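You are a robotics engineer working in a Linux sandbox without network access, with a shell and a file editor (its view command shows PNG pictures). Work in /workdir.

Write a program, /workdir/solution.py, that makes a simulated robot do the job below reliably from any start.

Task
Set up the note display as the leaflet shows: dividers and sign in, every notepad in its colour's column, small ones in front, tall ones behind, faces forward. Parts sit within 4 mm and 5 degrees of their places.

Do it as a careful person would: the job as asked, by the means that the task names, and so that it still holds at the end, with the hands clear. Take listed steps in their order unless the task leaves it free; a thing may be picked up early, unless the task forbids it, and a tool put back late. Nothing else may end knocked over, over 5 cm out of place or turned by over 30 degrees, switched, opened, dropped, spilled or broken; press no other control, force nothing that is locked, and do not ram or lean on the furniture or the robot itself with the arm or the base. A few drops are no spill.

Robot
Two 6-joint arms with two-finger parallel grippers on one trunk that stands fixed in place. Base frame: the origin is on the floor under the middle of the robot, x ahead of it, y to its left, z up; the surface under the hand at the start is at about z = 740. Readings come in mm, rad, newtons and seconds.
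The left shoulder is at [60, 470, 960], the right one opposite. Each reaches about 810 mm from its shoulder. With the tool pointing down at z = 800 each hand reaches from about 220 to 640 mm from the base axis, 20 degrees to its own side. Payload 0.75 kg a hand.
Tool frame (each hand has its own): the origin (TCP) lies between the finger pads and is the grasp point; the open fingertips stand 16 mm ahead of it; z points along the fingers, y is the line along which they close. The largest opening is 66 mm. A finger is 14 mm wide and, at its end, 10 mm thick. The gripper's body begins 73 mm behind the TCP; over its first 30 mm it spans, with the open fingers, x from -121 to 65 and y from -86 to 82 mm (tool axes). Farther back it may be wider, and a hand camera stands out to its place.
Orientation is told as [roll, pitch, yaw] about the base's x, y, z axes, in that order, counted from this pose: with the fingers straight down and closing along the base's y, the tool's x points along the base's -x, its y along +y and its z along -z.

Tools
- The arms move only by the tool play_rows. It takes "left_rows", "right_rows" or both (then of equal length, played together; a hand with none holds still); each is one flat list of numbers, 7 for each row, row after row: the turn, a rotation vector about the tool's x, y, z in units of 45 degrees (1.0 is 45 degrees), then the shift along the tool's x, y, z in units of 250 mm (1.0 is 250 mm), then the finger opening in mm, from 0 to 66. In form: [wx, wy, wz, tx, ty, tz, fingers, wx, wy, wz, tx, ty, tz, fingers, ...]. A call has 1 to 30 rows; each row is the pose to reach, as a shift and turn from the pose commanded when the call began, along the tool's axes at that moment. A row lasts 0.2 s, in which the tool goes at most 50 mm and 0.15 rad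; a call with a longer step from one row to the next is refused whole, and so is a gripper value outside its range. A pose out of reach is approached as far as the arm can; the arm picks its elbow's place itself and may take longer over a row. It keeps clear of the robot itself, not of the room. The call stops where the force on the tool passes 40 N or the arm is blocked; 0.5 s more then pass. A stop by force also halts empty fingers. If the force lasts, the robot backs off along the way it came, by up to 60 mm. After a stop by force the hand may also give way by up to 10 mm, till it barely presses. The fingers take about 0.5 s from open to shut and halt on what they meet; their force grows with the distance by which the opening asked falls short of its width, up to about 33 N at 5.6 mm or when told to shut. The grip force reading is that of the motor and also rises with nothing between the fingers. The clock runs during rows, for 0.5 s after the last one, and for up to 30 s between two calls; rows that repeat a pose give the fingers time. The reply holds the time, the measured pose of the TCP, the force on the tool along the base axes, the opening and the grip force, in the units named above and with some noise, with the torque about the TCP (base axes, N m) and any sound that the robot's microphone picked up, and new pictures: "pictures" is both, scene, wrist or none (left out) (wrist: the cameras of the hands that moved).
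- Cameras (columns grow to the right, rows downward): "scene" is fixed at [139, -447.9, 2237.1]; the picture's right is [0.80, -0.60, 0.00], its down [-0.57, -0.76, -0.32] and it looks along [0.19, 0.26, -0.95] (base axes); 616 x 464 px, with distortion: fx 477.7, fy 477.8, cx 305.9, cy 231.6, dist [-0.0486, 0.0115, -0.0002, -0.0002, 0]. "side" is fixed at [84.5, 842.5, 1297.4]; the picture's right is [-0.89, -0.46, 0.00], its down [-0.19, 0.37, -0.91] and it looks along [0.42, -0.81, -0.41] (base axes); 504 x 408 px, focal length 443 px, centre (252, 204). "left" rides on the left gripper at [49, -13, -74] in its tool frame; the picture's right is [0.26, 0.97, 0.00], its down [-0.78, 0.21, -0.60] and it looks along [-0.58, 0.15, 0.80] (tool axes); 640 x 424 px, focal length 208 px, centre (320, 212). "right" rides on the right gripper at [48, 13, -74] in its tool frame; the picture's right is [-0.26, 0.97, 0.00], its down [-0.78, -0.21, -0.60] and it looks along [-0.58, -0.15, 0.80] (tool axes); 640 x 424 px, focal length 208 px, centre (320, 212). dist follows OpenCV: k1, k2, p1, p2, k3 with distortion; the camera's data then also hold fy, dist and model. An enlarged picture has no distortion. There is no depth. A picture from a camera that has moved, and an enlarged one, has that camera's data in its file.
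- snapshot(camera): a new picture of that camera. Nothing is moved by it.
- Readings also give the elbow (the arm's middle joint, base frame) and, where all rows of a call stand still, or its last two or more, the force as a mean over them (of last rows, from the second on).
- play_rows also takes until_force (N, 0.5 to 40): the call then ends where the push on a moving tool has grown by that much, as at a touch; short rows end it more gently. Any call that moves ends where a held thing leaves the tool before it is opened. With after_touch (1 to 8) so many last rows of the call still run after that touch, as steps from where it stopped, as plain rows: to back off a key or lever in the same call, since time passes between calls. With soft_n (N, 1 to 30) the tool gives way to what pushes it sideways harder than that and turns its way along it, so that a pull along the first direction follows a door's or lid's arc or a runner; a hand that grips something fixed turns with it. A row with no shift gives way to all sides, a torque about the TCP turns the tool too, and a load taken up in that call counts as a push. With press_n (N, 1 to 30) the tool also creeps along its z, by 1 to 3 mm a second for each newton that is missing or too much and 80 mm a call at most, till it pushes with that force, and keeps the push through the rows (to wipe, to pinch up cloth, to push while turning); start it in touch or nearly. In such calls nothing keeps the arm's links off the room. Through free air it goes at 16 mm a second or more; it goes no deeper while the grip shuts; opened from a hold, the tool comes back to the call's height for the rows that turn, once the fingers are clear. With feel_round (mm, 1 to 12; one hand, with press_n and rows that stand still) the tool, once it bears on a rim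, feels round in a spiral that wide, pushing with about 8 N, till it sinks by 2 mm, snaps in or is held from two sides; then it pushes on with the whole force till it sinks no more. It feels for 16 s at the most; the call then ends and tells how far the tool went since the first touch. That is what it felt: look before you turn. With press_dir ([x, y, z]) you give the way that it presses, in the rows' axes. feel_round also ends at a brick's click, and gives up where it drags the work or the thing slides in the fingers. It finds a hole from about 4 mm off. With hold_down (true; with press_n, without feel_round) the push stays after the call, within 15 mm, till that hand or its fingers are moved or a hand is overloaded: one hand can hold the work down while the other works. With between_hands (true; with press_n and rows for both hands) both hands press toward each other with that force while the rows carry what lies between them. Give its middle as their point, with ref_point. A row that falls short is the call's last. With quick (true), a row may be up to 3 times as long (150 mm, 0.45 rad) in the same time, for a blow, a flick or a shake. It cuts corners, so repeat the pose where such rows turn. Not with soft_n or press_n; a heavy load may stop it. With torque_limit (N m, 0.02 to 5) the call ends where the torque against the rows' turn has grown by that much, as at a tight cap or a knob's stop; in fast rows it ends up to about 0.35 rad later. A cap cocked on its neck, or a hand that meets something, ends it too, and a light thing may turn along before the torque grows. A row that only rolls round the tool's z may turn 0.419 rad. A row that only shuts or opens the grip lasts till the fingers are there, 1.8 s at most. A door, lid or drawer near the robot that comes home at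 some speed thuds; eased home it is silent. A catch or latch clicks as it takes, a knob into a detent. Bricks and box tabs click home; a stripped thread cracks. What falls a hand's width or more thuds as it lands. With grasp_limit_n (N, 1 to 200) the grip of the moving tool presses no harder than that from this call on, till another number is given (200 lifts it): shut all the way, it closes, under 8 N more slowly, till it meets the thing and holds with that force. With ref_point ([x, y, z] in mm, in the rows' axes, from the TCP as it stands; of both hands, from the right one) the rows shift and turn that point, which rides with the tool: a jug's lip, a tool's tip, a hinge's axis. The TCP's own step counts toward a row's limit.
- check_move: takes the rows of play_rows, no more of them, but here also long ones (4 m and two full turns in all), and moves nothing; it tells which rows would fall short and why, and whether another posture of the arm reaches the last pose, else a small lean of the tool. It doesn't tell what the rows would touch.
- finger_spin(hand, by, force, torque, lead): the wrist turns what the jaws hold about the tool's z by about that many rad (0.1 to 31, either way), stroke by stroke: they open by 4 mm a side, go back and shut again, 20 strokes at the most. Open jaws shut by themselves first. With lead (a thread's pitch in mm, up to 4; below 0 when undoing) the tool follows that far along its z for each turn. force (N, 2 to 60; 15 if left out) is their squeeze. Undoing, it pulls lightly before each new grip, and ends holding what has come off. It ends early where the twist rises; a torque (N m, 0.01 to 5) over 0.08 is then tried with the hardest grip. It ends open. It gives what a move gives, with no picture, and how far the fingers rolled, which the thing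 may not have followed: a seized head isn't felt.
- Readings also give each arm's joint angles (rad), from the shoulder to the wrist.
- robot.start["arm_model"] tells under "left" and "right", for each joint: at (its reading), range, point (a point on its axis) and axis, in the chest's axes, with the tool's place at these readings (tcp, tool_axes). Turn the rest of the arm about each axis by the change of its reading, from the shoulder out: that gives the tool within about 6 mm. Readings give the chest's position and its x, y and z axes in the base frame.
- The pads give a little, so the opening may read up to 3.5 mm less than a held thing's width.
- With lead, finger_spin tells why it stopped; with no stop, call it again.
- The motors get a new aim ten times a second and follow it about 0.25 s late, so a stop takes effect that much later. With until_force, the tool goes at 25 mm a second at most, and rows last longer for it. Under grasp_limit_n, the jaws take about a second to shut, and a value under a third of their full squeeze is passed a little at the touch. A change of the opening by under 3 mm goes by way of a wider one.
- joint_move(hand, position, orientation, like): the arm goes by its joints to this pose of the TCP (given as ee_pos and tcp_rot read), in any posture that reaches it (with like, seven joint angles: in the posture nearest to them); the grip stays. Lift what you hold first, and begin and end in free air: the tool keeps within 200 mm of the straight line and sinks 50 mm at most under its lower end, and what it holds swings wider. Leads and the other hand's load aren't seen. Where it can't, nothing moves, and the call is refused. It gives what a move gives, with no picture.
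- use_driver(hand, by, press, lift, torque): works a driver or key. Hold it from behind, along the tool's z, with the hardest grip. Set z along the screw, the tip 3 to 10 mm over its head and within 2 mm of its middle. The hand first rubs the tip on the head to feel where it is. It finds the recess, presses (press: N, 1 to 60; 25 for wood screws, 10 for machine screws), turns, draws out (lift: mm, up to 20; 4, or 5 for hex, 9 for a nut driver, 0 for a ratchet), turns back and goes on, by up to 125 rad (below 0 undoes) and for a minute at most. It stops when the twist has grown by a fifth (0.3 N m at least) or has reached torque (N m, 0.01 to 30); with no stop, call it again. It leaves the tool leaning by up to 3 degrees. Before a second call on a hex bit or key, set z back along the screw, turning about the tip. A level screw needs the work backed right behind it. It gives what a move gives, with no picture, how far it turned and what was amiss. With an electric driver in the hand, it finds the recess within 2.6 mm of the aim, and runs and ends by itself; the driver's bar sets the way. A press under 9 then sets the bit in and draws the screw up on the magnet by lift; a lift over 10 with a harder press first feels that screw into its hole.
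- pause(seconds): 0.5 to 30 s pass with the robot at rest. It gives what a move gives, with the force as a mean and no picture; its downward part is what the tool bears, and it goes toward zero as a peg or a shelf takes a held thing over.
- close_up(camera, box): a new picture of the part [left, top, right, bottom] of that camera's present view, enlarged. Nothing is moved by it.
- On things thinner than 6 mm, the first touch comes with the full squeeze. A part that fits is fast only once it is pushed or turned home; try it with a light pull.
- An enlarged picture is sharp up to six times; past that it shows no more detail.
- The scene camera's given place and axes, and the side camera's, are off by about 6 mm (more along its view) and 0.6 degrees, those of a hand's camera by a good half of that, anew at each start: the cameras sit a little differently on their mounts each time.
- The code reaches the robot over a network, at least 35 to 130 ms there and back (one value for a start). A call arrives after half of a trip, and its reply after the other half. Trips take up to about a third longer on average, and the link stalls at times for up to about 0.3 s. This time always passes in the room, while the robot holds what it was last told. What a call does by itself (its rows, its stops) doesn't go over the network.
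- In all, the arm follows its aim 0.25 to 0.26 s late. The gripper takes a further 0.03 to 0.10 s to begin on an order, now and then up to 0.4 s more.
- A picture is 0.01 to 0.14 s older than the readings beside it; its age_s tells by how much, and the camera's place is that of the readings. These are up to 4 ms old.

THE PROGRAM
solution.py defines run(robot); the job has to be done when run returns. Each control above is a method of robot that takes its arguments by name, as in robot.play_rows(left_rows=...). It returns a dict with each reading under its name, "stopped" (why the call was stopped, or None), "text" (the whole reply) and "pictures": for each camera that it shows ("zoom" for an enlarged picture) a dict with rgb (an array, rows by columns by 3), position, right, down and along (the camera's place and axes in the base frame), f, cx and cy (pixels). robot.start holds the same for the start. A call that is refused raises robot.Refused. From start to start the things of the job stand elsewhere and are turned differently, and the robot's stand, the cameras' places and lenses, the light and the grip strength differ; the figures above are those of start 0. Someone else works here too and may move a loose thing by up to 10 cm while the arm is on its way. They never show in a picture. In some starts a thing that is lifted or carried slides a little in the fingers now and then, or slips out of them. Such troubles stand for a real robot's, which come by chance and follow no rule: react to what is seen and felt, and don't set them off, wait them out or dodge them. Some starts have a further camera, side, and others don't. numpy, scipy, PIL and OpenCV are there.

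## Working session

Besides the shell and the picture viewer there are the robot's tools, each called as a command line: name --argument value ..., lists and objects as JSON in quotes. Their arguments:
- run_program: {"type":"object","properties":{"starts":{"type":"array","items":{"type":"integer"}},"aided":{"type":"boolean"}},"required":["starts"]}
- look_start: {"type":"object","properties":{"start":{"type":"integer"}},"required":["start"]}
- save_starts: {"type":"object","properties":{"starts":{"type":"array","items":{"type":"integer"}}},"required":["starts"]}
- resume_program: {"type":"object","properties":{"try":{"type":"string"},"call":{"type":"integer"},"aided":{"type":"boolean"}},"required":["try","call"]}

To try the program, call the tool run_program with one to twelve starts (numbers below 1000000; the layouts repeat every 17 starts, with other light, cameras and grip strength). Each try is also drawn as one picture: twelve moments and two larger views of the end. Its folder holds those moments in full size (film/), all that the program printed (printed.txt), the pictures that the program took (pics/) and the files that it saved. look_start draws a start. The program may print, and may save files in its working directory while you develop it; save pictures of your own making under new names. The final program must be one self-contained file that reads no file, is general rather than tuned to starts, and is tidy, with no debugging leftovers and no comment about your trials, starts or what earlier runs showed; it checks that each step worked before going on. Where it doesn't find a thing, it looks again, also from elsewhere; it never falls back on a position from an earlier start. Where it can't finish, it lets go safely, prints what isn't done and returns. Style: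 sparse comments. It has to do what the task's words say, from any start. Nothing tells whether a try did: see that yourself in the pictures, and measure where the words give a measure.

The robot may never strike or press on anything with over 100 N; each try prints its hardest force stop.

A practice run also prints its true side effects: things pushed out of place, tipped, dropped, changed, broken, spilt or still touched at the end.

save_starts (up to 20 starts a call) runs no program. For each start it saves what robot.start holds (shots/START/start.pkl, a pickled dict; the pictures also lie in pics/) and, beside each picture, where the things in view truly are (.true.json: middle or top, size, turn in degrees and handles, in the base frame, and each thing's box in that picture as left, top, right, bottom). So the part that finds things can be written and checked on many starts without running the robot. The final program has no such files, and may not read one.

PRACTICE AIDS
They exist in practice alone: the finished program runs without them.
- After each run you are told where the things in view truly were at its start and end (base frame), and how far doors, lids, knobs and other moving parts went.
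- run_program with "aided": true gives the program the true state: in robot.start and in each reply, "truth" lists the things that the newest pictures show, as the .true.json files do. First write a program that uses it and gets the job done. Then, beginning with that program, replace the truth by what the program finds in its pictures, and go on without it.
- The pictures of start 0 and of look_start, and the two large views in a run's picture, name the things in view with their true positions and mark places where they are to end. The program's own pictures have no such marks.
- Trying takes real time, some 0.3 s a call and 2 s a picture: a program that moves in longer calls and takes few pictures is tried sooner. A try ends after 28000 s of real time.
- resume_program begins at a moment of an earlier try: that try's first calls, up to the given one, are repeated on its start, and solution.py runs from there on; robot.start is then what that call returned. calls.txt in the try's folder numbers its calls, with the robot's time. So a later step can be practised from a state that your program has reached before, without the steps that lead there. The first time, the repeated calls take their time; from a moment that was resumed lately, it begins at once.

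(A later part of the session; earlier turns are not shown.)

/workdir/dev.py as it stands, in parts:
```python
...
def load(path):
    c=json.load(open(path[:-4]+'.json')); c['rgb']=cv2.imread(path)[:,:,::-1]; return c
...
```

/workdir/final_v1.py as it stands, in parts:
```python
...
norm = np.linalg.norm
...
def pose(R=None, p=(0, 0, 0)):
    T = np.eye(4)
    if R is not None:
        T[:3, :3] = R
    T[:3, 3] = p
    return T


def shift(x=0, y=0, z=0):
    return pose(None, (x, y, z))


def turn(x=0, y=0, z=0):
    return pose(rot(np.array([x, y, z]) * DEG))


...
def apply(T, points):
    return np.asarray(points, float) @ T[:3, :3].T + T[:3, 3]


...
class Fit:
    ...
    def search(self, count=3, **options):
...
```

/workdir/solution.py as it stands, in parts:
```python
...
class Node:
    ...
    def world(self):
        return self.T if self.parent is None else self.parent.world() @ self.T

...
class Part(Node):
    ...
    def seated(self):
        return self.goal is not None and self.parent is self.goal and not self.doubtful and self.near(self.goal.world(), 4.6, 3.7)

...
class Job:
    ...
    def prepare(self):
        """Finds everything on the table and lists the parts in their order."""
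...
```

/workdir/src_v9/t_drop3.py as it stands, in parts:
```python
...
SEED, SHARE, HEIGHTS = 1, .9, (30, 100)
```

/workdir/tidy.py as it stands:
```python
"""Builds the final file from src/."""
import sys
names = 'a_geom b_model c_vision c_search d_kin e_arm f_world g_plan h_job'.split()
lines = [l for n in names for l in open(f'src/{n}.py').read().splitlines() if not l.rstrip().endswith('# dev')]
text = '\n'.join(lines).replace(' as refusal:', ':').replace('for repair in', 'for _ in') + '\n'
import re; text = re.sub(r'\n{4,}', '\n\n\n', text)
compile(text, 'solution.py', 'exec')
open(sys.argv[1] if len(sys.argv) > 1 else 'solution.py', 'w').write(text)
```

run_program --starts '[0,1,2,3,4]' --aided true

```text
start 0: the program ran to its end; ended at 169 s after 148 calls; force stops 0; side effects: none; picture: runs/047_start0/film.png
truly, at the start (base frame, mm): small bagged notepad middle [330.0, 160.0, 784.0], turned -90.0 degrees; small bagged notepad middle [370.0, 160.0, 784.0], turned -90.0 degrees; square bagged notepad middle [410.0, 160.0, 796.0], turned -90.0 degrees; square bagged notepad middle [450.0, 160.0, 796.0], turned -90.0 degrees; tall bagged notepad middle [490.0, 160.0, 812.0], turned -90.0 degrees; tall bagged notepad middle [530.0, 160.0, 812.0], turned -90.0 degrees; small bagged notepad middle [385.0, -340.0, 784.0], turned -90.0 degrees; small bagged notepad middle [425.0, -340.0, 784.0], turned -90.0 degrees; square bagged notepad middle [465.0, -340.0, 796.0], turned -90.0 degrees; square bagged notepad middle [505.0, -340.0, 796.0], turned -90.0 degrees; tall bagged notepad middle [545.0, -340.0, 812.0], turned -90.0 degrees; tall bagged notepad middle [585.0, -340.0, 812.0], turned -90.0 degrees; display divider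 middle [464.0, -468.0, 805.0], turned -89.0 degrees; display divider middle [464.0, -498.0, 805.0], turned -89.0 degrees; display divider middle [465.0, -528.0, 805.0], turned -89.0 degrees; header sign middle [480.0, 282.0, 788.0], turned -14.0 degrees
truly, at the end (base frame, mm): small bagged notepad middle [330.0, 160.0, 784.0], turned -90.0 degrees; small bagged notepad middle [370.0, 160.0, 784.0], turned -90.0 degrees; square bagged notepad middle [410.0, 160.0, 796.0], turned -90.0 degrees; square bagged notepad middle [450.0, 160.0, 796.0], turned -90.0 degrees; tall bagged notepad middle [490.0, 160.0, 812.0], turned -90.0 degrees; tall bagged notepad middle [530.0, 160.0, 812.0], turned -90.0 degrees; small bagged notepad middle [385.0, -340.0, 784.0], turned -90.0 degrees; small bagged notepad middle [425.0, -340.0, 784.0], turned -90.0 degrees; square bagged notepad middle [465.0, -340.0, 796.0], turned -90.0 degrees; square bagged notepad middle [505.0, -340.0, 796.0], turned -90.0 degrees; tall bagged notepad middle [545.0, -340.0, 812.0], turned -90.0 degrees; tall bagged notepad middle [585.0, -340.0, 812.0], turned -90.0 degrees; display divider middle [464.0, -468.0, 805.0], turned -89.0 degrees; display divider middle [464.0, -498.0, 805.0], turned -89.0 degrees; display divider middle [465.0, -528.0, 805.0], turned -89.0 degrees; header sign middle [605.0, -90.0, 937.0], turned -90.0 degrees
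held 1 [([607.0, -90.0, 940.0], 8)]
PLACED [-0.   2.9 -0.1  0.7 -0.5  0. ] [([605.0, -90.0, 937.0], 4)]
True 2 [-0.   2.9 -0.1  0.7 -0.5  0. ] [([605.0, -90.0, 937.0], 4)]

start 1: the program ran to its end; ended at 137 s after 133 calls; force stops 0; side effects: none; picture: runs/047_start1/film.png
truly, at the start (base frame, mm): small bagged notepad middle [313.0, 113.0, 784.0], turned -90.0 degrees; small bagged notepad middle [353.0, 113.0, 784.0], turned -90.0 degrees; square bagged notepad middle [393.0, 112.0, 796.0], turned -90.0 degrees; square bagged notepad middle [433.0, 112.0, 796.0], turned -90.0 degrees; tall bagged notepad middle [473.0, 112.0, 812.0], turned -90.0 degrees; tall bagged notepad middle [513.0, 112.0, 812.0], turned -90.0 degrees; small bagged notepad middle [357.0, -400.0, 784.0], turned -86.0 degrees; small bagged notepad middle [397.0, -397.0, 784.0], turned -86.0 degrees; square bagged notepad middle [437.0, -394.0, 796.0], turned -86.0 degrees; square bagged notepad middle [477.0, -391.0, 796.0], turned -86.0 degrees; tall bagged notepad middle [517.0, -388.0, 812.0], turned -86.0 degrees; tall bagged notepad middle [557.0, -385.0, 812.0], turned -86.0 degrees; display divider middle [414.0, -493.0, 805.0], turned -94.0 degrees; display divider middle [412.0, -523.0, 805.0], turned -94.0 degrees; display divider middle [409.0, -553.0, 805.0], turned -94.0 degrees; header sign middle [445.0, 240.0, 788.0], turned -3.0 degrees
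truly, at the end (base frame, mm): small bagged notepad middle [313.0, 113.0, 784.0], turned -90.0 degrees; small bagged notepad middle [353.0, 113.0, 784.0], turned -90.0 degrees; square bagged notepad middle [393.0, 112.0, 796.0], turned -90.0 degrees; square bagged notepad middle [433.0, 112.0, 796.0], turned -90.0 degrees; tall bagged notepad middle [473.0, 112.0, 812.0], turned -90.0 degrees; tall bagged notepad middle [513.0, 112.0, 812.0], turned -90.0 degrees; small bagged notepad middle [357.0, -400.0, 784.0], turned -86.0 degrees; small bagged notepad middle [397.0, -397.0, 784.0], turned -86.0 degrees; square bagged notepad middle [437.0, -394.0, 796.0], turned -86.0 degrees; square bagged notepad middle [477.0, -391.0, 796.0], turned -86.0 degrees; tall bagged notepad middle [517.0, -388.0, 812.0], turned -86.0 degrees; tall bagged notepad middle [557.0, -385.0, 812.0], turned -86.0 degrees; display divider middle [414.0, -493.0, 805.0], turned -94.0 degrees; display divider middle [412.0, -523.0, 805.0], turned -94.0 degrees; display divider middle [409.0, -553.0, 805.0], turned -94.0 degrees; header sign middle [550.0, -141.0, 937.0], turned -90.0 degrees
held -1 [([548.0, -140.0, 938.0], 7)]
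PLACED [ 0.1 -4.5  0.2  1.2 -0.8  0.2] [([550.0, -141.0, 937.0], 4)]
True 1 [ 0.1 -4.5  0.2  1.2 -0.8  0.2] [([550.0, -141.0, 937.0], 4)]

start 2: the program ran to its end; ended at 154 s after 139 calls; force stops 0; side effects: none; picture: runs/047_start2/film.png
truly, at the start (base frame, mm): small bagged notepad middle [374.0, 72.0, 784.0], turned -89.0 degrees; small bagged notepad middle [414.0, 73.0, 784.0], turned -89.0 degrees; square bagged notepad middle [454.0, 74.0, 796.0], turned -89.0 degrees; square bagged notepad middle [494.0, 75.0, 796.0], turned -89.0 degrees; tall bagged notepad middle [534.0, 76.0, 812.0], turned -89.0 degrees; tall bagged notepad middle [574.0, 77.0, 812.0], turned -89.0 degrees; small bagged notepad middle [382.0, -445.0, 784.0], turned -90.0 degrees; small bagged notepad middle [422.0, -445.0, 784.0], turned -90.0 degrees; square bagged notepad middle [462.0, -445.0, 796.0], turned -90.0 degrees; square bagged notepad middle [502.0, -445.0, 796.0], turned -90.0 degrees; tall bagged notepad middle [542.0, -444.0, 812.0], turned -90.0 degrees; tall bagged notepad middle [582.0, -444.0, 812.0], turned -90.0 degrees; display divider middle [348.0, -553.0, 805.0], turned -81.0 degrees; display divider middle [352.0, -582.0, 805.0], turned -81.0 degrees; display divider middle [357.0, -612.0, 805.0], turned -81.0 degrees; header sign middle [464.0, 225.0, 788.0], turned -27.0 degrees
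truly, at the end (base frame, mm): small bagged notepad middle [374.0, 72.0, 784.0], turned -89.0 degrees; small bagged notepad middle [414.0, 73.0, 784.0], turned -89.0 degrees; square bagged notepad middle [454.0, 74.0, 796.0], turned -89.0 degrees; square bagged notepad middle [494.0, 75.0, 796.0], turned -89.0 degrees; tall bagged notepad middle [534.0, 76.0, 812.0], turned -89.0 degrees; tall bagged notepad middle [574.0, 77.0, 812.0], turned -89.0 degrees; small bagged notepad middle [382.0, -445.0, 784.0], turned -90.0 degrees; small bagged notepad middle [422.0, -445.0, 784.0], turned -90.0 degrees; square bagged notepad middle [462.0, -445.0, 796.0], turned -90.0 degrees; square bagged notepad middle [502.0, -445.0, 796.0], turned -90.0 degrees; tall bagged notepad middle [542.0, -444.0, 812.0], turned -90.0 degrees; tall bagged notepad middle [582.0, -444.0, 812.0], turned -90.0 degrees; display divider middle [348.0, -553.0, 805.0], turned -81.0 degrees; display divider middle [352.0, -582.0, 805.0], turned -81.0 degrees; display divider middle [357.0, -612.0, 805.0], turned -81.0 degrees; header sign middle [550.0, -189.0, 937.0], turned -90.0 degrees
held -1 [([549.0, -189.0, 938.0], 7)]
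PLACED [ 0.1 -3.9  0.2  0.4  0.8  0.2] [([550.0, -189.0, 937.0], 4)]
True 1 [ 0.1 -3.9  0.2  0.4  0.8  0.2] [([550.0, -189.0, 937.0], 4)]

start 3: the program ran to its end; ended at 143 s after 132 calls; force stops 0; side effects: none; picture: runs/047_start3/film.png
truly, at the start (base frame, mm): small bagged notepad middle [396.0, 186.0, 784.0], turned -96.0 degrees; small bagged notepad middle [436.0, 181.0, 784.0], turned -96.0 degrees; square bagged notepad middle [475.0, 177.0, 796.0], turned -96.0 degrees; square bagged notepad middle [515.0, 172.0, 796.0], turned -96.0 degrees; tall bagged notepad middle [555.0, 168.0, 812.0], turned -96.0 degrees; tall bagged notepad middle [595.0, 163.0, 812.0], turned -96.0 degrees; small bagged notepad middle [379.0, -353.0, 784.0], turned -90.0 degrees; small bagged notepad middle [419.0, -353.0, 784.0], turned -90.0 degrees; square bagged notepad middle [459.0, -353.0, 796.0], turned -90.0 degrees; square bagged notepad middle [499.0, -352.0, 796.0], turned -90.0 degrees; tall bagged notepad middle [539.0, -352.0, 812.0], turned -90.0 degrees; tall bagged notepad middle [579.0, -352.0, 812.0], turned -90.0 degrees; display divider middle [581.0, -489.0, 805.0], turned -125.0 degrees; display divider middle [564.0, -514.0, 805.0], turned -125.0 degrees; display divider middle [546.0, -538.0, 805.0], turned -125.0 degrees; header sign middle [490.0, 284.0, 788.0], turned -3.0 degrees
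truly, at the end (base frame, mm): small bagged notepad middle [396.0, 186.0, 784.0], turned -96.0 degrees; small bagged notepad middle [436.0, 181.0, 784.0], turned -96.0 degrees; square bagged notepad middle [475.0, 177.0, 796.0], turned -96.0 degrees; square bagged notepad middle [515.0, 172.0, 796.0], turned -96.0 degrees; tall bagged notepad middle [555.0, 168.0, 812.0], turned -96.0 degrees; tall bagged notepad middle [595.0, 163.0, 812.0], turned -96.0 degrees; small bagged notepad middle [379.0, -353.0, 784.0], turned -90.0 degrees; small bagged notepad middle [419.0, -353.0, 784.0], turned -90.0 degrees; square bagged notepad middle [459.0, -353.0, 796.0], turned -90.0 degrees; square bagged notepad middle [499.0, -352.0, 796.0], turned -90.0 degrees; tall bagged notepad middle [539.0, -352.0, 812.0], turned -90.0 degrees; tall bagged notepad middle [579.0, -352.0, 812.0], turned -90.0 degrees; display divider middle [581.0, -489.0, 805.0], turned -125.0 degrees; display divider middle [564.0, -514.0, 805.0], turned -125.0 degrees; display divider middle [546.0, -538.0, 805.0], turned -125.0 degrees; header sign middle [605.0, -90.0, 937.0], turned -90.0 degrees
held 1 [([607.0, -91.0, 938.0], 7)]
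PLACED [-0.   2.6 -0.1  1.2 -0.9 -0. ] [([605.0, -90.0, 937.0], 4)]
True 1 [-0.   2.6 -0.1  1.2 -0.9 -0. ] [([605.0, -90.0, 937.0], 4)]

start 4: the program ran to its end; ended at 148 s after 139 calls; force stops 0; side effects: none; picture: runs/047_start4/film.png
truly, at the start (base frame, mm): small bagged notepad middle [313.0, 175.0, 784.0], turned -91.0 degrees; small bagged notepad middle [353.0, 174.0, 784.0], turned -91.0 degrees; square bagged notepad middle [393.0, 173.0, 796.0], turned -91.0 degrees; square bagged notepad middle [433.0, 172.0, 796.0], turned -91.0 degrees; tall bagged notepad middle [473.0, 171.0, 812.0], turned -91.0 degrees; tall bagged notepad middle [513.0, 170.0, 812.0], turned -91.0 degrees; small bagged notepad middle [314.0, -357.0, 784.0], turned -84.0 degrees; small bagged notepad middle [354.0, -353.0, 784.0], turned -84.0 degrees; square bagged notepad middle [394.0, -349.0, 796.0], turned -84.0 degrees; square bagged notepad middle [434.0, -345.0, 796.0], turned -84.0 degrees; tall bagged notepad middle [474.0, -341.0, 812.0], turned -84.0 degrees; tall bagged notepad middle [513.0, -336.0, 812.0], turned -84.0 degrees; display divider middle [469.0, -482.0, 805.0], turned -63.0 degrees; display divider middle [483.0, -509.0, 805.0], turned -63.0 degrees; display divider middle [497.0, -535.0, 805.0], turned -63.0 degrees; header sign middle [373.0, 290.0, 788.0], turned 2.0 degrees
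truly, at the end (base frame, mm): small bagged notepad middle [313.0, 175.0, 784.0], turned -91.0 degrees; small bagged notepad middle [353.0, 174.0, 784.0], turned -91.0 degrees; square bagged notepad middle [393.0, 173.0, 796.0], turned -91.0 degrees; square bagged notepad middle [433.0, 172.0, 796.0], turned -91.0 degrees; tall bagged notepad middle [473.0, 171.0, 812.0], turned -91.0 degrees; tall bagged notepad middle [513.0, 170.0, 812.0], turned -91.0 degrees; small bagged notepad middle [314.0, -357.0, 784.0], turned -84.0 degrees; small bagged notepad middle [354.0, -353.0, 784.0], turned -84.0 degrees; square bagged notepad middle [394.0, -349.0, 796.0], turned -84.0 degrees; square bagged notepad middle [434.0, -345.0, 796.0], turned -84.0 degrees; tall bagged notepad middle [474.0, -341.0, 812.0], turned -84.0 degrees; tall bagged notepad middle [513.0, -336.0, 812.0], turned -84.0 degrees; display divider middle [469.0, -482.0, 805.0], turned -63.0 degrees; display divider middle [483.0, -509.0, 805.0], turned -63.0 degrees; display divider middle [497.0, -535.0, 805.0], turned -63.0 degrees; header sign middle [555.0, -91.0, 937.0], turned -90.0 degrees
held 1 [([557.0, -91.0, 939.0], 8)]
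PLACED [ 0.   3.5  0.1 -0.  -1.1 -0.4] [([555.0, -91.0, 937.0], 4)]
True 1 [ 0.   3.5  0.1 -0.  -1.1 -0.4] [([555.0, -91.0, 937.0], 4)]
```

```bash
cd /workdir; cp final_v1.py solution.py
```

```text
(no output)
```

```bash
cd /workdir; md5sum solution.py runs/045_start59/solution.py; for d in runs/045_start*; do echo $d scene: $(ls $d/pics | grep scene.png | sort -n | tr '\n' ' ') pics $(ls $d/pics | grep -c png); done; head -3 runs/045_start59/calls.txt; cat runs/045_start59/pics/$(ls runs/045_start59/pics | grep left.json | sort -n | sed -n 20p) | cut -c1-500
```

```text
c879f1d249f0d0ecf7b92aa80b12b10c  solution.py
c879f1d249f0d0ecf7b92aa80b12b10c  runs/045_start59/solution.py
runs/045_start59 scene: 000_scene.png 003_scene.png 030_scene.png pics 665
runs/045_start60 scene: 000_scene.png 003_scene.png 030_scene.png pics 606
runs/045_start61 scene: 000_scene.png 003_scene.png 030_scene.png pics 561
runs/045_start62 scene: 000_scene.png 003_scene.png 030_scene.png pics 637
runs/045_start63 scene: 000_scene.png 003_scene.png 030_scene.png pics 567
runs/045_start64 scene: 000_scene.png 003_scene.png 030_scene.png pics 593
runs/045_start65 scene: 000_scene.png 003_scene.png 030_scene.png pics 652
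runs/045_start66 scene: 000_scene.png 003_scene.png 030_scene.png pics 726
runs/045_start67 scene: 000_scene.png 003_scene.png 030_scene.png pics 615
runs/045_start68 scene: 000_scene.png 003_scene.png 030_scene.png pics 624
runs/045_start69 scene: 000_scene.png 003_scene.png 030_scene.png pics 547
runs/045_start70 scene: 000_scene.png 003_scene.png 030_scene.png pics 580
1 1.6 s joint_move
2 2.9 s joint_move
3 2.9 s snapshot
{"position": [384.3, 179.2, 977.6], "right": [0.8132, 0.5507, -0.1885], "down": [0.1732, 0.0804, 0.9816], "along": [0.5556, -0.8309, -0.03], "f": 208.2, "cx": 320.0, "cy": 212.0, "age_s": 0.071}
```

```bash
cd /workdir; cat src/t_drop3.py; cat > /tmp/shows.py <<'E'
import json,glob,re,numpy as np,sys
sys.path.insert(0,'/workdir')
import final_v1 as S
DX={59:525,60:525,61:475,62:525,63:475,64:475,65:525,66:525,67:525,68:525,69:475,70:475}
for s,dx in DX.items():
    hits=[]
    for f in glob.glob(f'/workdir/runs/045_start{s}/pics/*.json'):
        m=re.search(r'(\d+)_(left|right)\.json',f)
        if not m: continue
        d=json.load(open(f)); side=1 if m[2]=='right' else -1
        for tilt in (55,25,40):
            T=S.shift(dx-110,-30*side,1060)@S.turn(x=tilt*side)@S.turn(z=90*side)@S.pose(S.DOWN)
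            if np.linalg.norm(S.apply(T,(48,13*side,-74))-d['position'])<30: hits.append((int(m[1]),m[2][0]))
    print(s,sorted(hits))
E
python3 /tmp/shows.py
```

```text
KEEP = True


class Butter:
    """Opens the fingers for a moment once a held part has risen so far."""
    def __init__(self, robot): self._r, self.height, self.job = robot, None, None
    def __getattr__(self, name): return getattr(self._r, name)
    def play_rows(self, **k):
        for arm in self.job.world.arms if self.job and self.height is not None else ():
            key = arm.hand + '_rows'
            if key in k and arm.held is not None:
                rows = np.reshape(k[key], (-1, 7)).copy()
                went = rows[:, 3:6] * 250 @ arm.command[:3, :3].T + arm.command[:3, 3] - arm.read[:3, 3] + arm.held.world()[:3, 3] - self.origin
                far = norm(went, axis=1) > self.height
                if far.any():
                    i = int(np.argmax(far))
                    rows = np.vstack([rows] + [rows[-1:]] * max(0, i + 3 - len(rows)))
                    if len(rows) <= 30:
                        rows[i:i + 2, 6] = arm.opening + 9
                        k[key] = rows.ravel().tolist(); self.height = None
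                        trace('DROPPED', arm.held, went[i])
        return self._r.play_rows(**k)


def run(robot):
    global TRIES
    TRIES = 3
    butter = Butter(robot)
    job, world, order = begin(butter)
    butter.job = job
    rng = np.random.default_rng(int(abs(robot.start['pictures']['scene']['position'][0]) * 1000) + SEED)
    try:
        rack = world.racks[rng.integers(2)]
        for part in [p for p in order[3:15] if p.rack is rack]:
            butter.height, butter.origin = rng.uniform(*HEIGHTS) if rng.uniform() < SHARE else None, part.world()[:3, 3]
            if butter.height: trace('CASE', part, butter.height)
            job.do(part)
            if part.tries > 1: trace('RESULT', part, part.seated(), part.tries)
            if part.missing or not part.seated() and part.world()[2, 2] > .4: break
    except Trouble as t:
        trace('STOPPED', t)
    dump()


SEED, SHARE, HEIGHTS = 1, .9, (30, 100)
59 [(865, 'r')]
60 [(733, 'r'), (738, 'r')]
61 []
62 [(791, 'r'), (796, 'r'), (796, 'r'), (1188, 'l'), (1192, 'l')]
63 []
64 []
65 [(801, 'r')]
66 [(443, 'l'), (443, 'l'), (443, 'l'), (862, 'r'), (912, 'r'), (912, 'r'), (912, 'r')]
67 []
68 [(454, 'r'), (808, 'r')]
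69 []
70 []
```

```bash
cd /workdir; python3 - <<'E'
s=open('final_v1.py').read()
s+='''

def trace(*a): print(*[np.round(x).tolist() if isinstance(x, np.ndarray) else x for x in a])
def dump(): pass
def begin(robot):
    job = Job(robot)
    _seek = job.seek
    def seek(part, last):
        _seek(part, last); print('FOUND', part, 'rack' if part.parent is part.rack else 'goal' if part.parent is part.goal else 'astray', round(part.world()[2, 2], 2))
    job.seek = seek
    return job, job.world, job.prepare()
'''
s+=open('src/t_drop3.py').read().replace('SEED, SHARE, HEIGHTS = 1, .9, (30, 100)','SEED, SHARE, HEIGHTS = 2, .7, (30, 90)').replace("trace('RESULT', part, part.seated(), part.tries)","trace('RESULT', part, part.seated(), part.tries, part.trouble)").replace("if butter.height: trace('CASE', part, butter.height)","pass")
open('solution.py','w').write(s)
E
python3 -m py_compile solution.py
```

```text
(no output)
```

run_program --starts '[0,1,2]' --aided true

```text
start 0: the program ran to its end; ended at 688 s after 637 calls; force stops 0; side effects: none; picture: runs/048_start0/film.png
truly, at the start (base frame, mm): small bagged notepad middle [330.0, 160.0, 784.0], turned -90.0 degrees; small bagged notepad middle [370.0, 160.0, 784.0], turned -90.0 degrees; square bagged notepad middle [410.0, 160.0, 796.0], turned -90.0 degrees; square bagged notepad middle [450.0, 160.0, 796.0], turned -90.0 degrees; tall bagged notepad middle [490.0, 160.0, 812.0], turned -90.0 degrees; tall bagged notepad middle [530.0, 160.0, 812.0], turned -90.0 degrees; small bagged notepad middle [385.0, -340.0, 784.0], turned -90.0 degrees; small bagged notepad middle [425.0, -340.0, 784.0], turned -90.0 degrees; square bagged notepad middle [465.0, -340.0, 796.0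], turned -90.0 degrees; square bagged notepad middle [505.0, -340.0, 796.0], turned -90.0 degrees; tall bagged notepad middle [545.0, -340.0, 812.0], turned -90.0 degrees; tall bagged notepad middle [585.0, -340.0, 812.0], turned -90.0 degrees; display divider middle [464.0, -468.0, 805.0], turned -89.0 degrees; display divider middle [464.0, -498.0, 805.0], turned -89.0 degrees; display divider middle [465.0, -528.0, 805.0], turned -89.0 degrees; header sign middle [480.0, 282.0, 788.0], turned -14.0 degrees
truly, at the end (base frame, mm): small bagged notepad middle [330.0, 160.0, 784.0], turned -90.0 degrees; small bagged notepad middle [370.0, 160.0, 784.0], turned -90.0 degrees; square bagged notepad middle [410.0, 160.0, 796.0], turned -90.0 degrees; square bagged notepad middle [450.0, 160.0, 796.0], turned -90.0 degrees; tall bagged notepad middle [490.0, 160.0, 812.0], turned -90.0 degrees; tall bagged notepad middle [530.0, 160.0, 812.0], turned -90.0 degrees; small bagged notepad middle [476.0, 42.0, 788.0], turned -90.0 degrees; small bagged notepad middle [476.0, -135.0, 788.0], turned -90.0 degrees; square bagged notepad middle [515.0, -224.0, 820.0], turned -90.0 degrees; square bagged notepad middle [516.0, -45.0, 820.0], turned -90.0 degrees; tall bagged notepad middle [554.0, -134.0, 856.0], turned -90.0 degrees; tall bagged notepad middle [555.0, 42.0, 856.0], turned -90.0 degrees; display divider middle [464.0, -468.0, 805.0], turned -89.0 degrees; display divider middle [464.0, -498.0, 805.0], turned -89.0 degrees; display divider middle [465.0, -528.0, 805.0], turned -89.0 degrees; header sign middle [480.0, 282.0, 788.0], turned -14.0 degrees
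DROPPED blue square notepad [7.0, -0.0, 70.0]
FOUND blue square notepad rack 1.0
RESULT blue square notepad True 2 the blue square notepad slipped in the fingers
DROPPED pink square notepad [5.0, -1.0, 60.0]
FOUND pink square notepad rack 1.0
RESULT pink square notepad True 2 the pink square notepad slipped in the fingers
DROPPED yellow small notepad [8.0, 2.0, 75.0]
FOUND yellow small notepad rack 1.0
RESULT yellow small notepad True 2 the yellow small notepad slipped in the fingers
DROPPED green small notepad [5.0, -1.0, 80.0]
FOUND green small notepad rack 1.0
RESULT green small notepad True 2 the green small notepad slipped in the fingers

start 1: the program ran to its end; ended at 580 s after 545 calls; force stops 0; side effects: none; picture: runs/048_start1/film.png
truly, at the start (base frame, mm): small bagged notepad middle [313.0, 113.0, 784.0], turned -90.0 degrees; small bagged notepad middle [353.0, 113.0, 784.0], turned -90.0 degrees; square bagged notepad middle [393.0, 112.0, 796.0], turned -90.0 degrees; square bagged notepad middle [433.0, 112.0, 796.0], turned -90.0 degrees; tall bagged notepad middle [473.0, 112.0, 812.0], turned -90.0 degrees; tall bagged notepad middle [513.0, 112.0, 812.0], turned -90.0 degrees; small bagged notepad middle [357.0, -400.0, 784.0], turned -86.0 degrees; small bagged notepad middle [397.0, -397.0, 784.0], turned -86.0 degrees; square bagged notepad middle [437.0, -394.0, 796.0], turned -86.0 degrees; square bagged notepad middle [477.0, -391.0, 796.0], turned -86.0 degrees; tall bagged notepad middle [517.0, -388.0, 812.0], turned -86.0 degrees; tall bagged notepad middle [557.0, -385.0, 812.0], turned -86.0 degrees; display divider middle [414.0, -493.0, 805.0], turned -94.0 degrees; display divider middle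 [412.0, -523.0, 805.0], turned -94.0 degrees; display divider middle [409.0, -553.0, 805.0], turned -94.0 degrees; header sign middle [445.0, 240.0, 788.0], turned -3.0 degrees
truly, at the end (base frame, mm): small bagged notepad middle [424.0, -272.0, 788.0], turned -90.0 degrees; small bagged notepad middle [426.0, -96.0, 788.0], turned -90.0 degrees; square bagged notepad middle [466.0, -183.0, 820.0], turned -90.0 degrees; square bagged notepad middle [466.0, -8.0, 820.0], turned -90.0 degrees; tall bagged notepad middle [505.0, -95.0, 856.0], turned -90.0 degrees; tall bagged notepad middle [504.0, -272.0, 856.0], turned -90.0 degrees; small bagged notepad middle [357.0, -400.0, 784.0], turned -86.0 degrees; small bagged notepad middle [397.0, -397.0, 784.0], turned -86.0 degrees; square bagged notepad middle [437.0, -394.0, 796.0], turned -86.0 degrees; square bagged notepad middle [477.0, -391.0, 796.0], turned -86.0 degrees; tall bagged notepad middle [517.0, -388.0, 812.0], turned -86.0 degrees; tall bagged notepad middle [557.0, -385.0, 812.0], turned -86.0 degrees; display divider middle [414.0, -493.0, 805.0], turned -94.0 degrees; display divider middle [412.0, -523.0, 805.0], turned -94.0 degrees; display divider middle [409.0, -553.0, 805.0], turned -94.0 degrees; header sign middle [445.0, 240.0, 788.0], turned -3.0 degrees
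DROPPED blue tall notepad [9.0, -4.0, 46.0]
RESULT blue tall notepad True 2 the blue tall notepad has slid in the fingers
DROPPED pink tall notepad [9.0, -5.0, 37.0]
DROPPED blue small notepad [3.0, 6.0, 81.0]
FOUND blue small notepad rack 1.0
RESULT blue small notepad True 2 the blue small notepad slipped in the fingers
DROPPED pink small notepad [0.0, 7.0, 71.0]
FOUND pink small notepad rack 1.0
RESULT pink small notepad True 2 the pink small notepad slipped in the fingers

start 2: the program ran to its end; ended at 762 s after 640 calls; force stops 0; side effects: none; picture: runs/048_start2/film.png
truly, at the start (base frame, mm): small bagged notepad middle [374.0, 72.0, 784.0], turned -89.0 degrees; small bagged notepad middle [414.0, 73.0, 784.0], turned -89.0 degrees; square bagged notepad middle [454.0, 74.0, 796.0], turned -89.0 degrees; square bagged notepad middle [494.0, 75.0, 796.0], turned -89.0 degrees; tall bagged notepad middle [534.0, 76.0, 812.0], turned -89.0 degrees; tall bagged notepad middle [574.0, 77.0, 812.0], turned -89.0 degrees; small bagged notepad middle [382.0, -445.0, 784.0], turned -90.0 degrees; small bagged notepad middle [422.0, -445.0, 784.0], turned -90.0 degrees; square bagged notepad middle [462.0, -445.0, 796.0], turned -90.0 degrees; square bagged notepad middle [502.0, -445.0, 796.0], turned -90.0 degrees; tall bagged notepad middle [542.0, -444.0, 812.0], turned -90.0 degrees; tall bagged notepad middle [582.0, -444.0, 812.0], turned -90.0 degrees; display divider middle [348.0, -553.0, 805.0], turned -81.0 degrees; display divider middle [352.0, -582.0, 805.0], turned -81.0 degrees; display divider middle [357.0, -612.0, 805.0], turned -81.0 degrees; header sign middle [464.0, 225.0, 788.0], turned -27.0 degrees
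truly, at the end (base frame, mm): small bagged notepad middle [374.0, 72.0, 784.0], turned -89.0 degrees; small bagged notepad middle [414.0, 73.0, 784.0], turned -89.0 degrees; square bagged notepad middle [454.0, 74.0, 796.0], turned -89.0 degrees; square bagged notepad middle [494.0, 75.0, 796.0], turned -89.0 degrees; tall bagged notepad middle [534.0, 76.0, 812.0], turned -89.0 degrees; tall bagged notepad middle [574.0, 77.0, 812.0], turned -89.0 degrees; small bagged notepad middle [425.0, -58.0, 788.0], turned -90.0 degrees; small bagged notepad middle [426.0, -234.0, 788.0], turned -90.0 degrees; square bagged notepad middle [466.0, -322.0, 820.0], turned -90.0 degrees; square bagged notepad middle [464.0, -146.0, 820.0], turned -90.0 degrees; tall bagged notepad middle [504.0, -234.0, 856.0], turned -90.0 degrees; tall bagged notepad middle [505.0, -56.0, 856.0], turned -90.0 degrees; display divider middle [348.0, -553.0, 805.0], turned -81.0 degrees; display divider middle [352.0, -582.0, 805.0], turned -81.0 degrees; display divider middle [357.0, -612.0, 805.0], turned -81.0 degrees; header sign middle [464.0, 225.0, 788.0], turned -27.0 degrees
DROPPED blue square notepad [7.0, -1.0, 85.0]
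FOUND blue square notepad rack 1.0
RESULT blue square notepad True 2 the blue square notepad slipped in the fingers
DROPPED pink square notepad [6.0, -3.0, 82.0]
FOUND pink square notepad rack 1.0
RESULT pink square notepad True 2 the pink square notepad slipped in the fingers
DROPPED yellow small notepad [10.0, -0.0, 76.0]
FOUND yellow small notepad astray -0.45
RESULT yellow small notepad True 2 the yellow small notepad slipped in the fingers
DROPPED green small notepad [9.0, -2.0, 96.0]
FOUND green small notepad rack 1.0
RESULT green small notepad True 2 the green small notepad slipped in the fingers
```

```bash
cd /workdir; cp final_v1.py solution.py
```

```text
(no output)
```

```bash
cd /workdir; md5sum solution.py final_v1.py
```

```text
c879f1d249f0d0ecf7b92aa80b12b10c  solution.py
c879f1d249f0d0ecf7b92aa80b12b10c  final_v1.py
```

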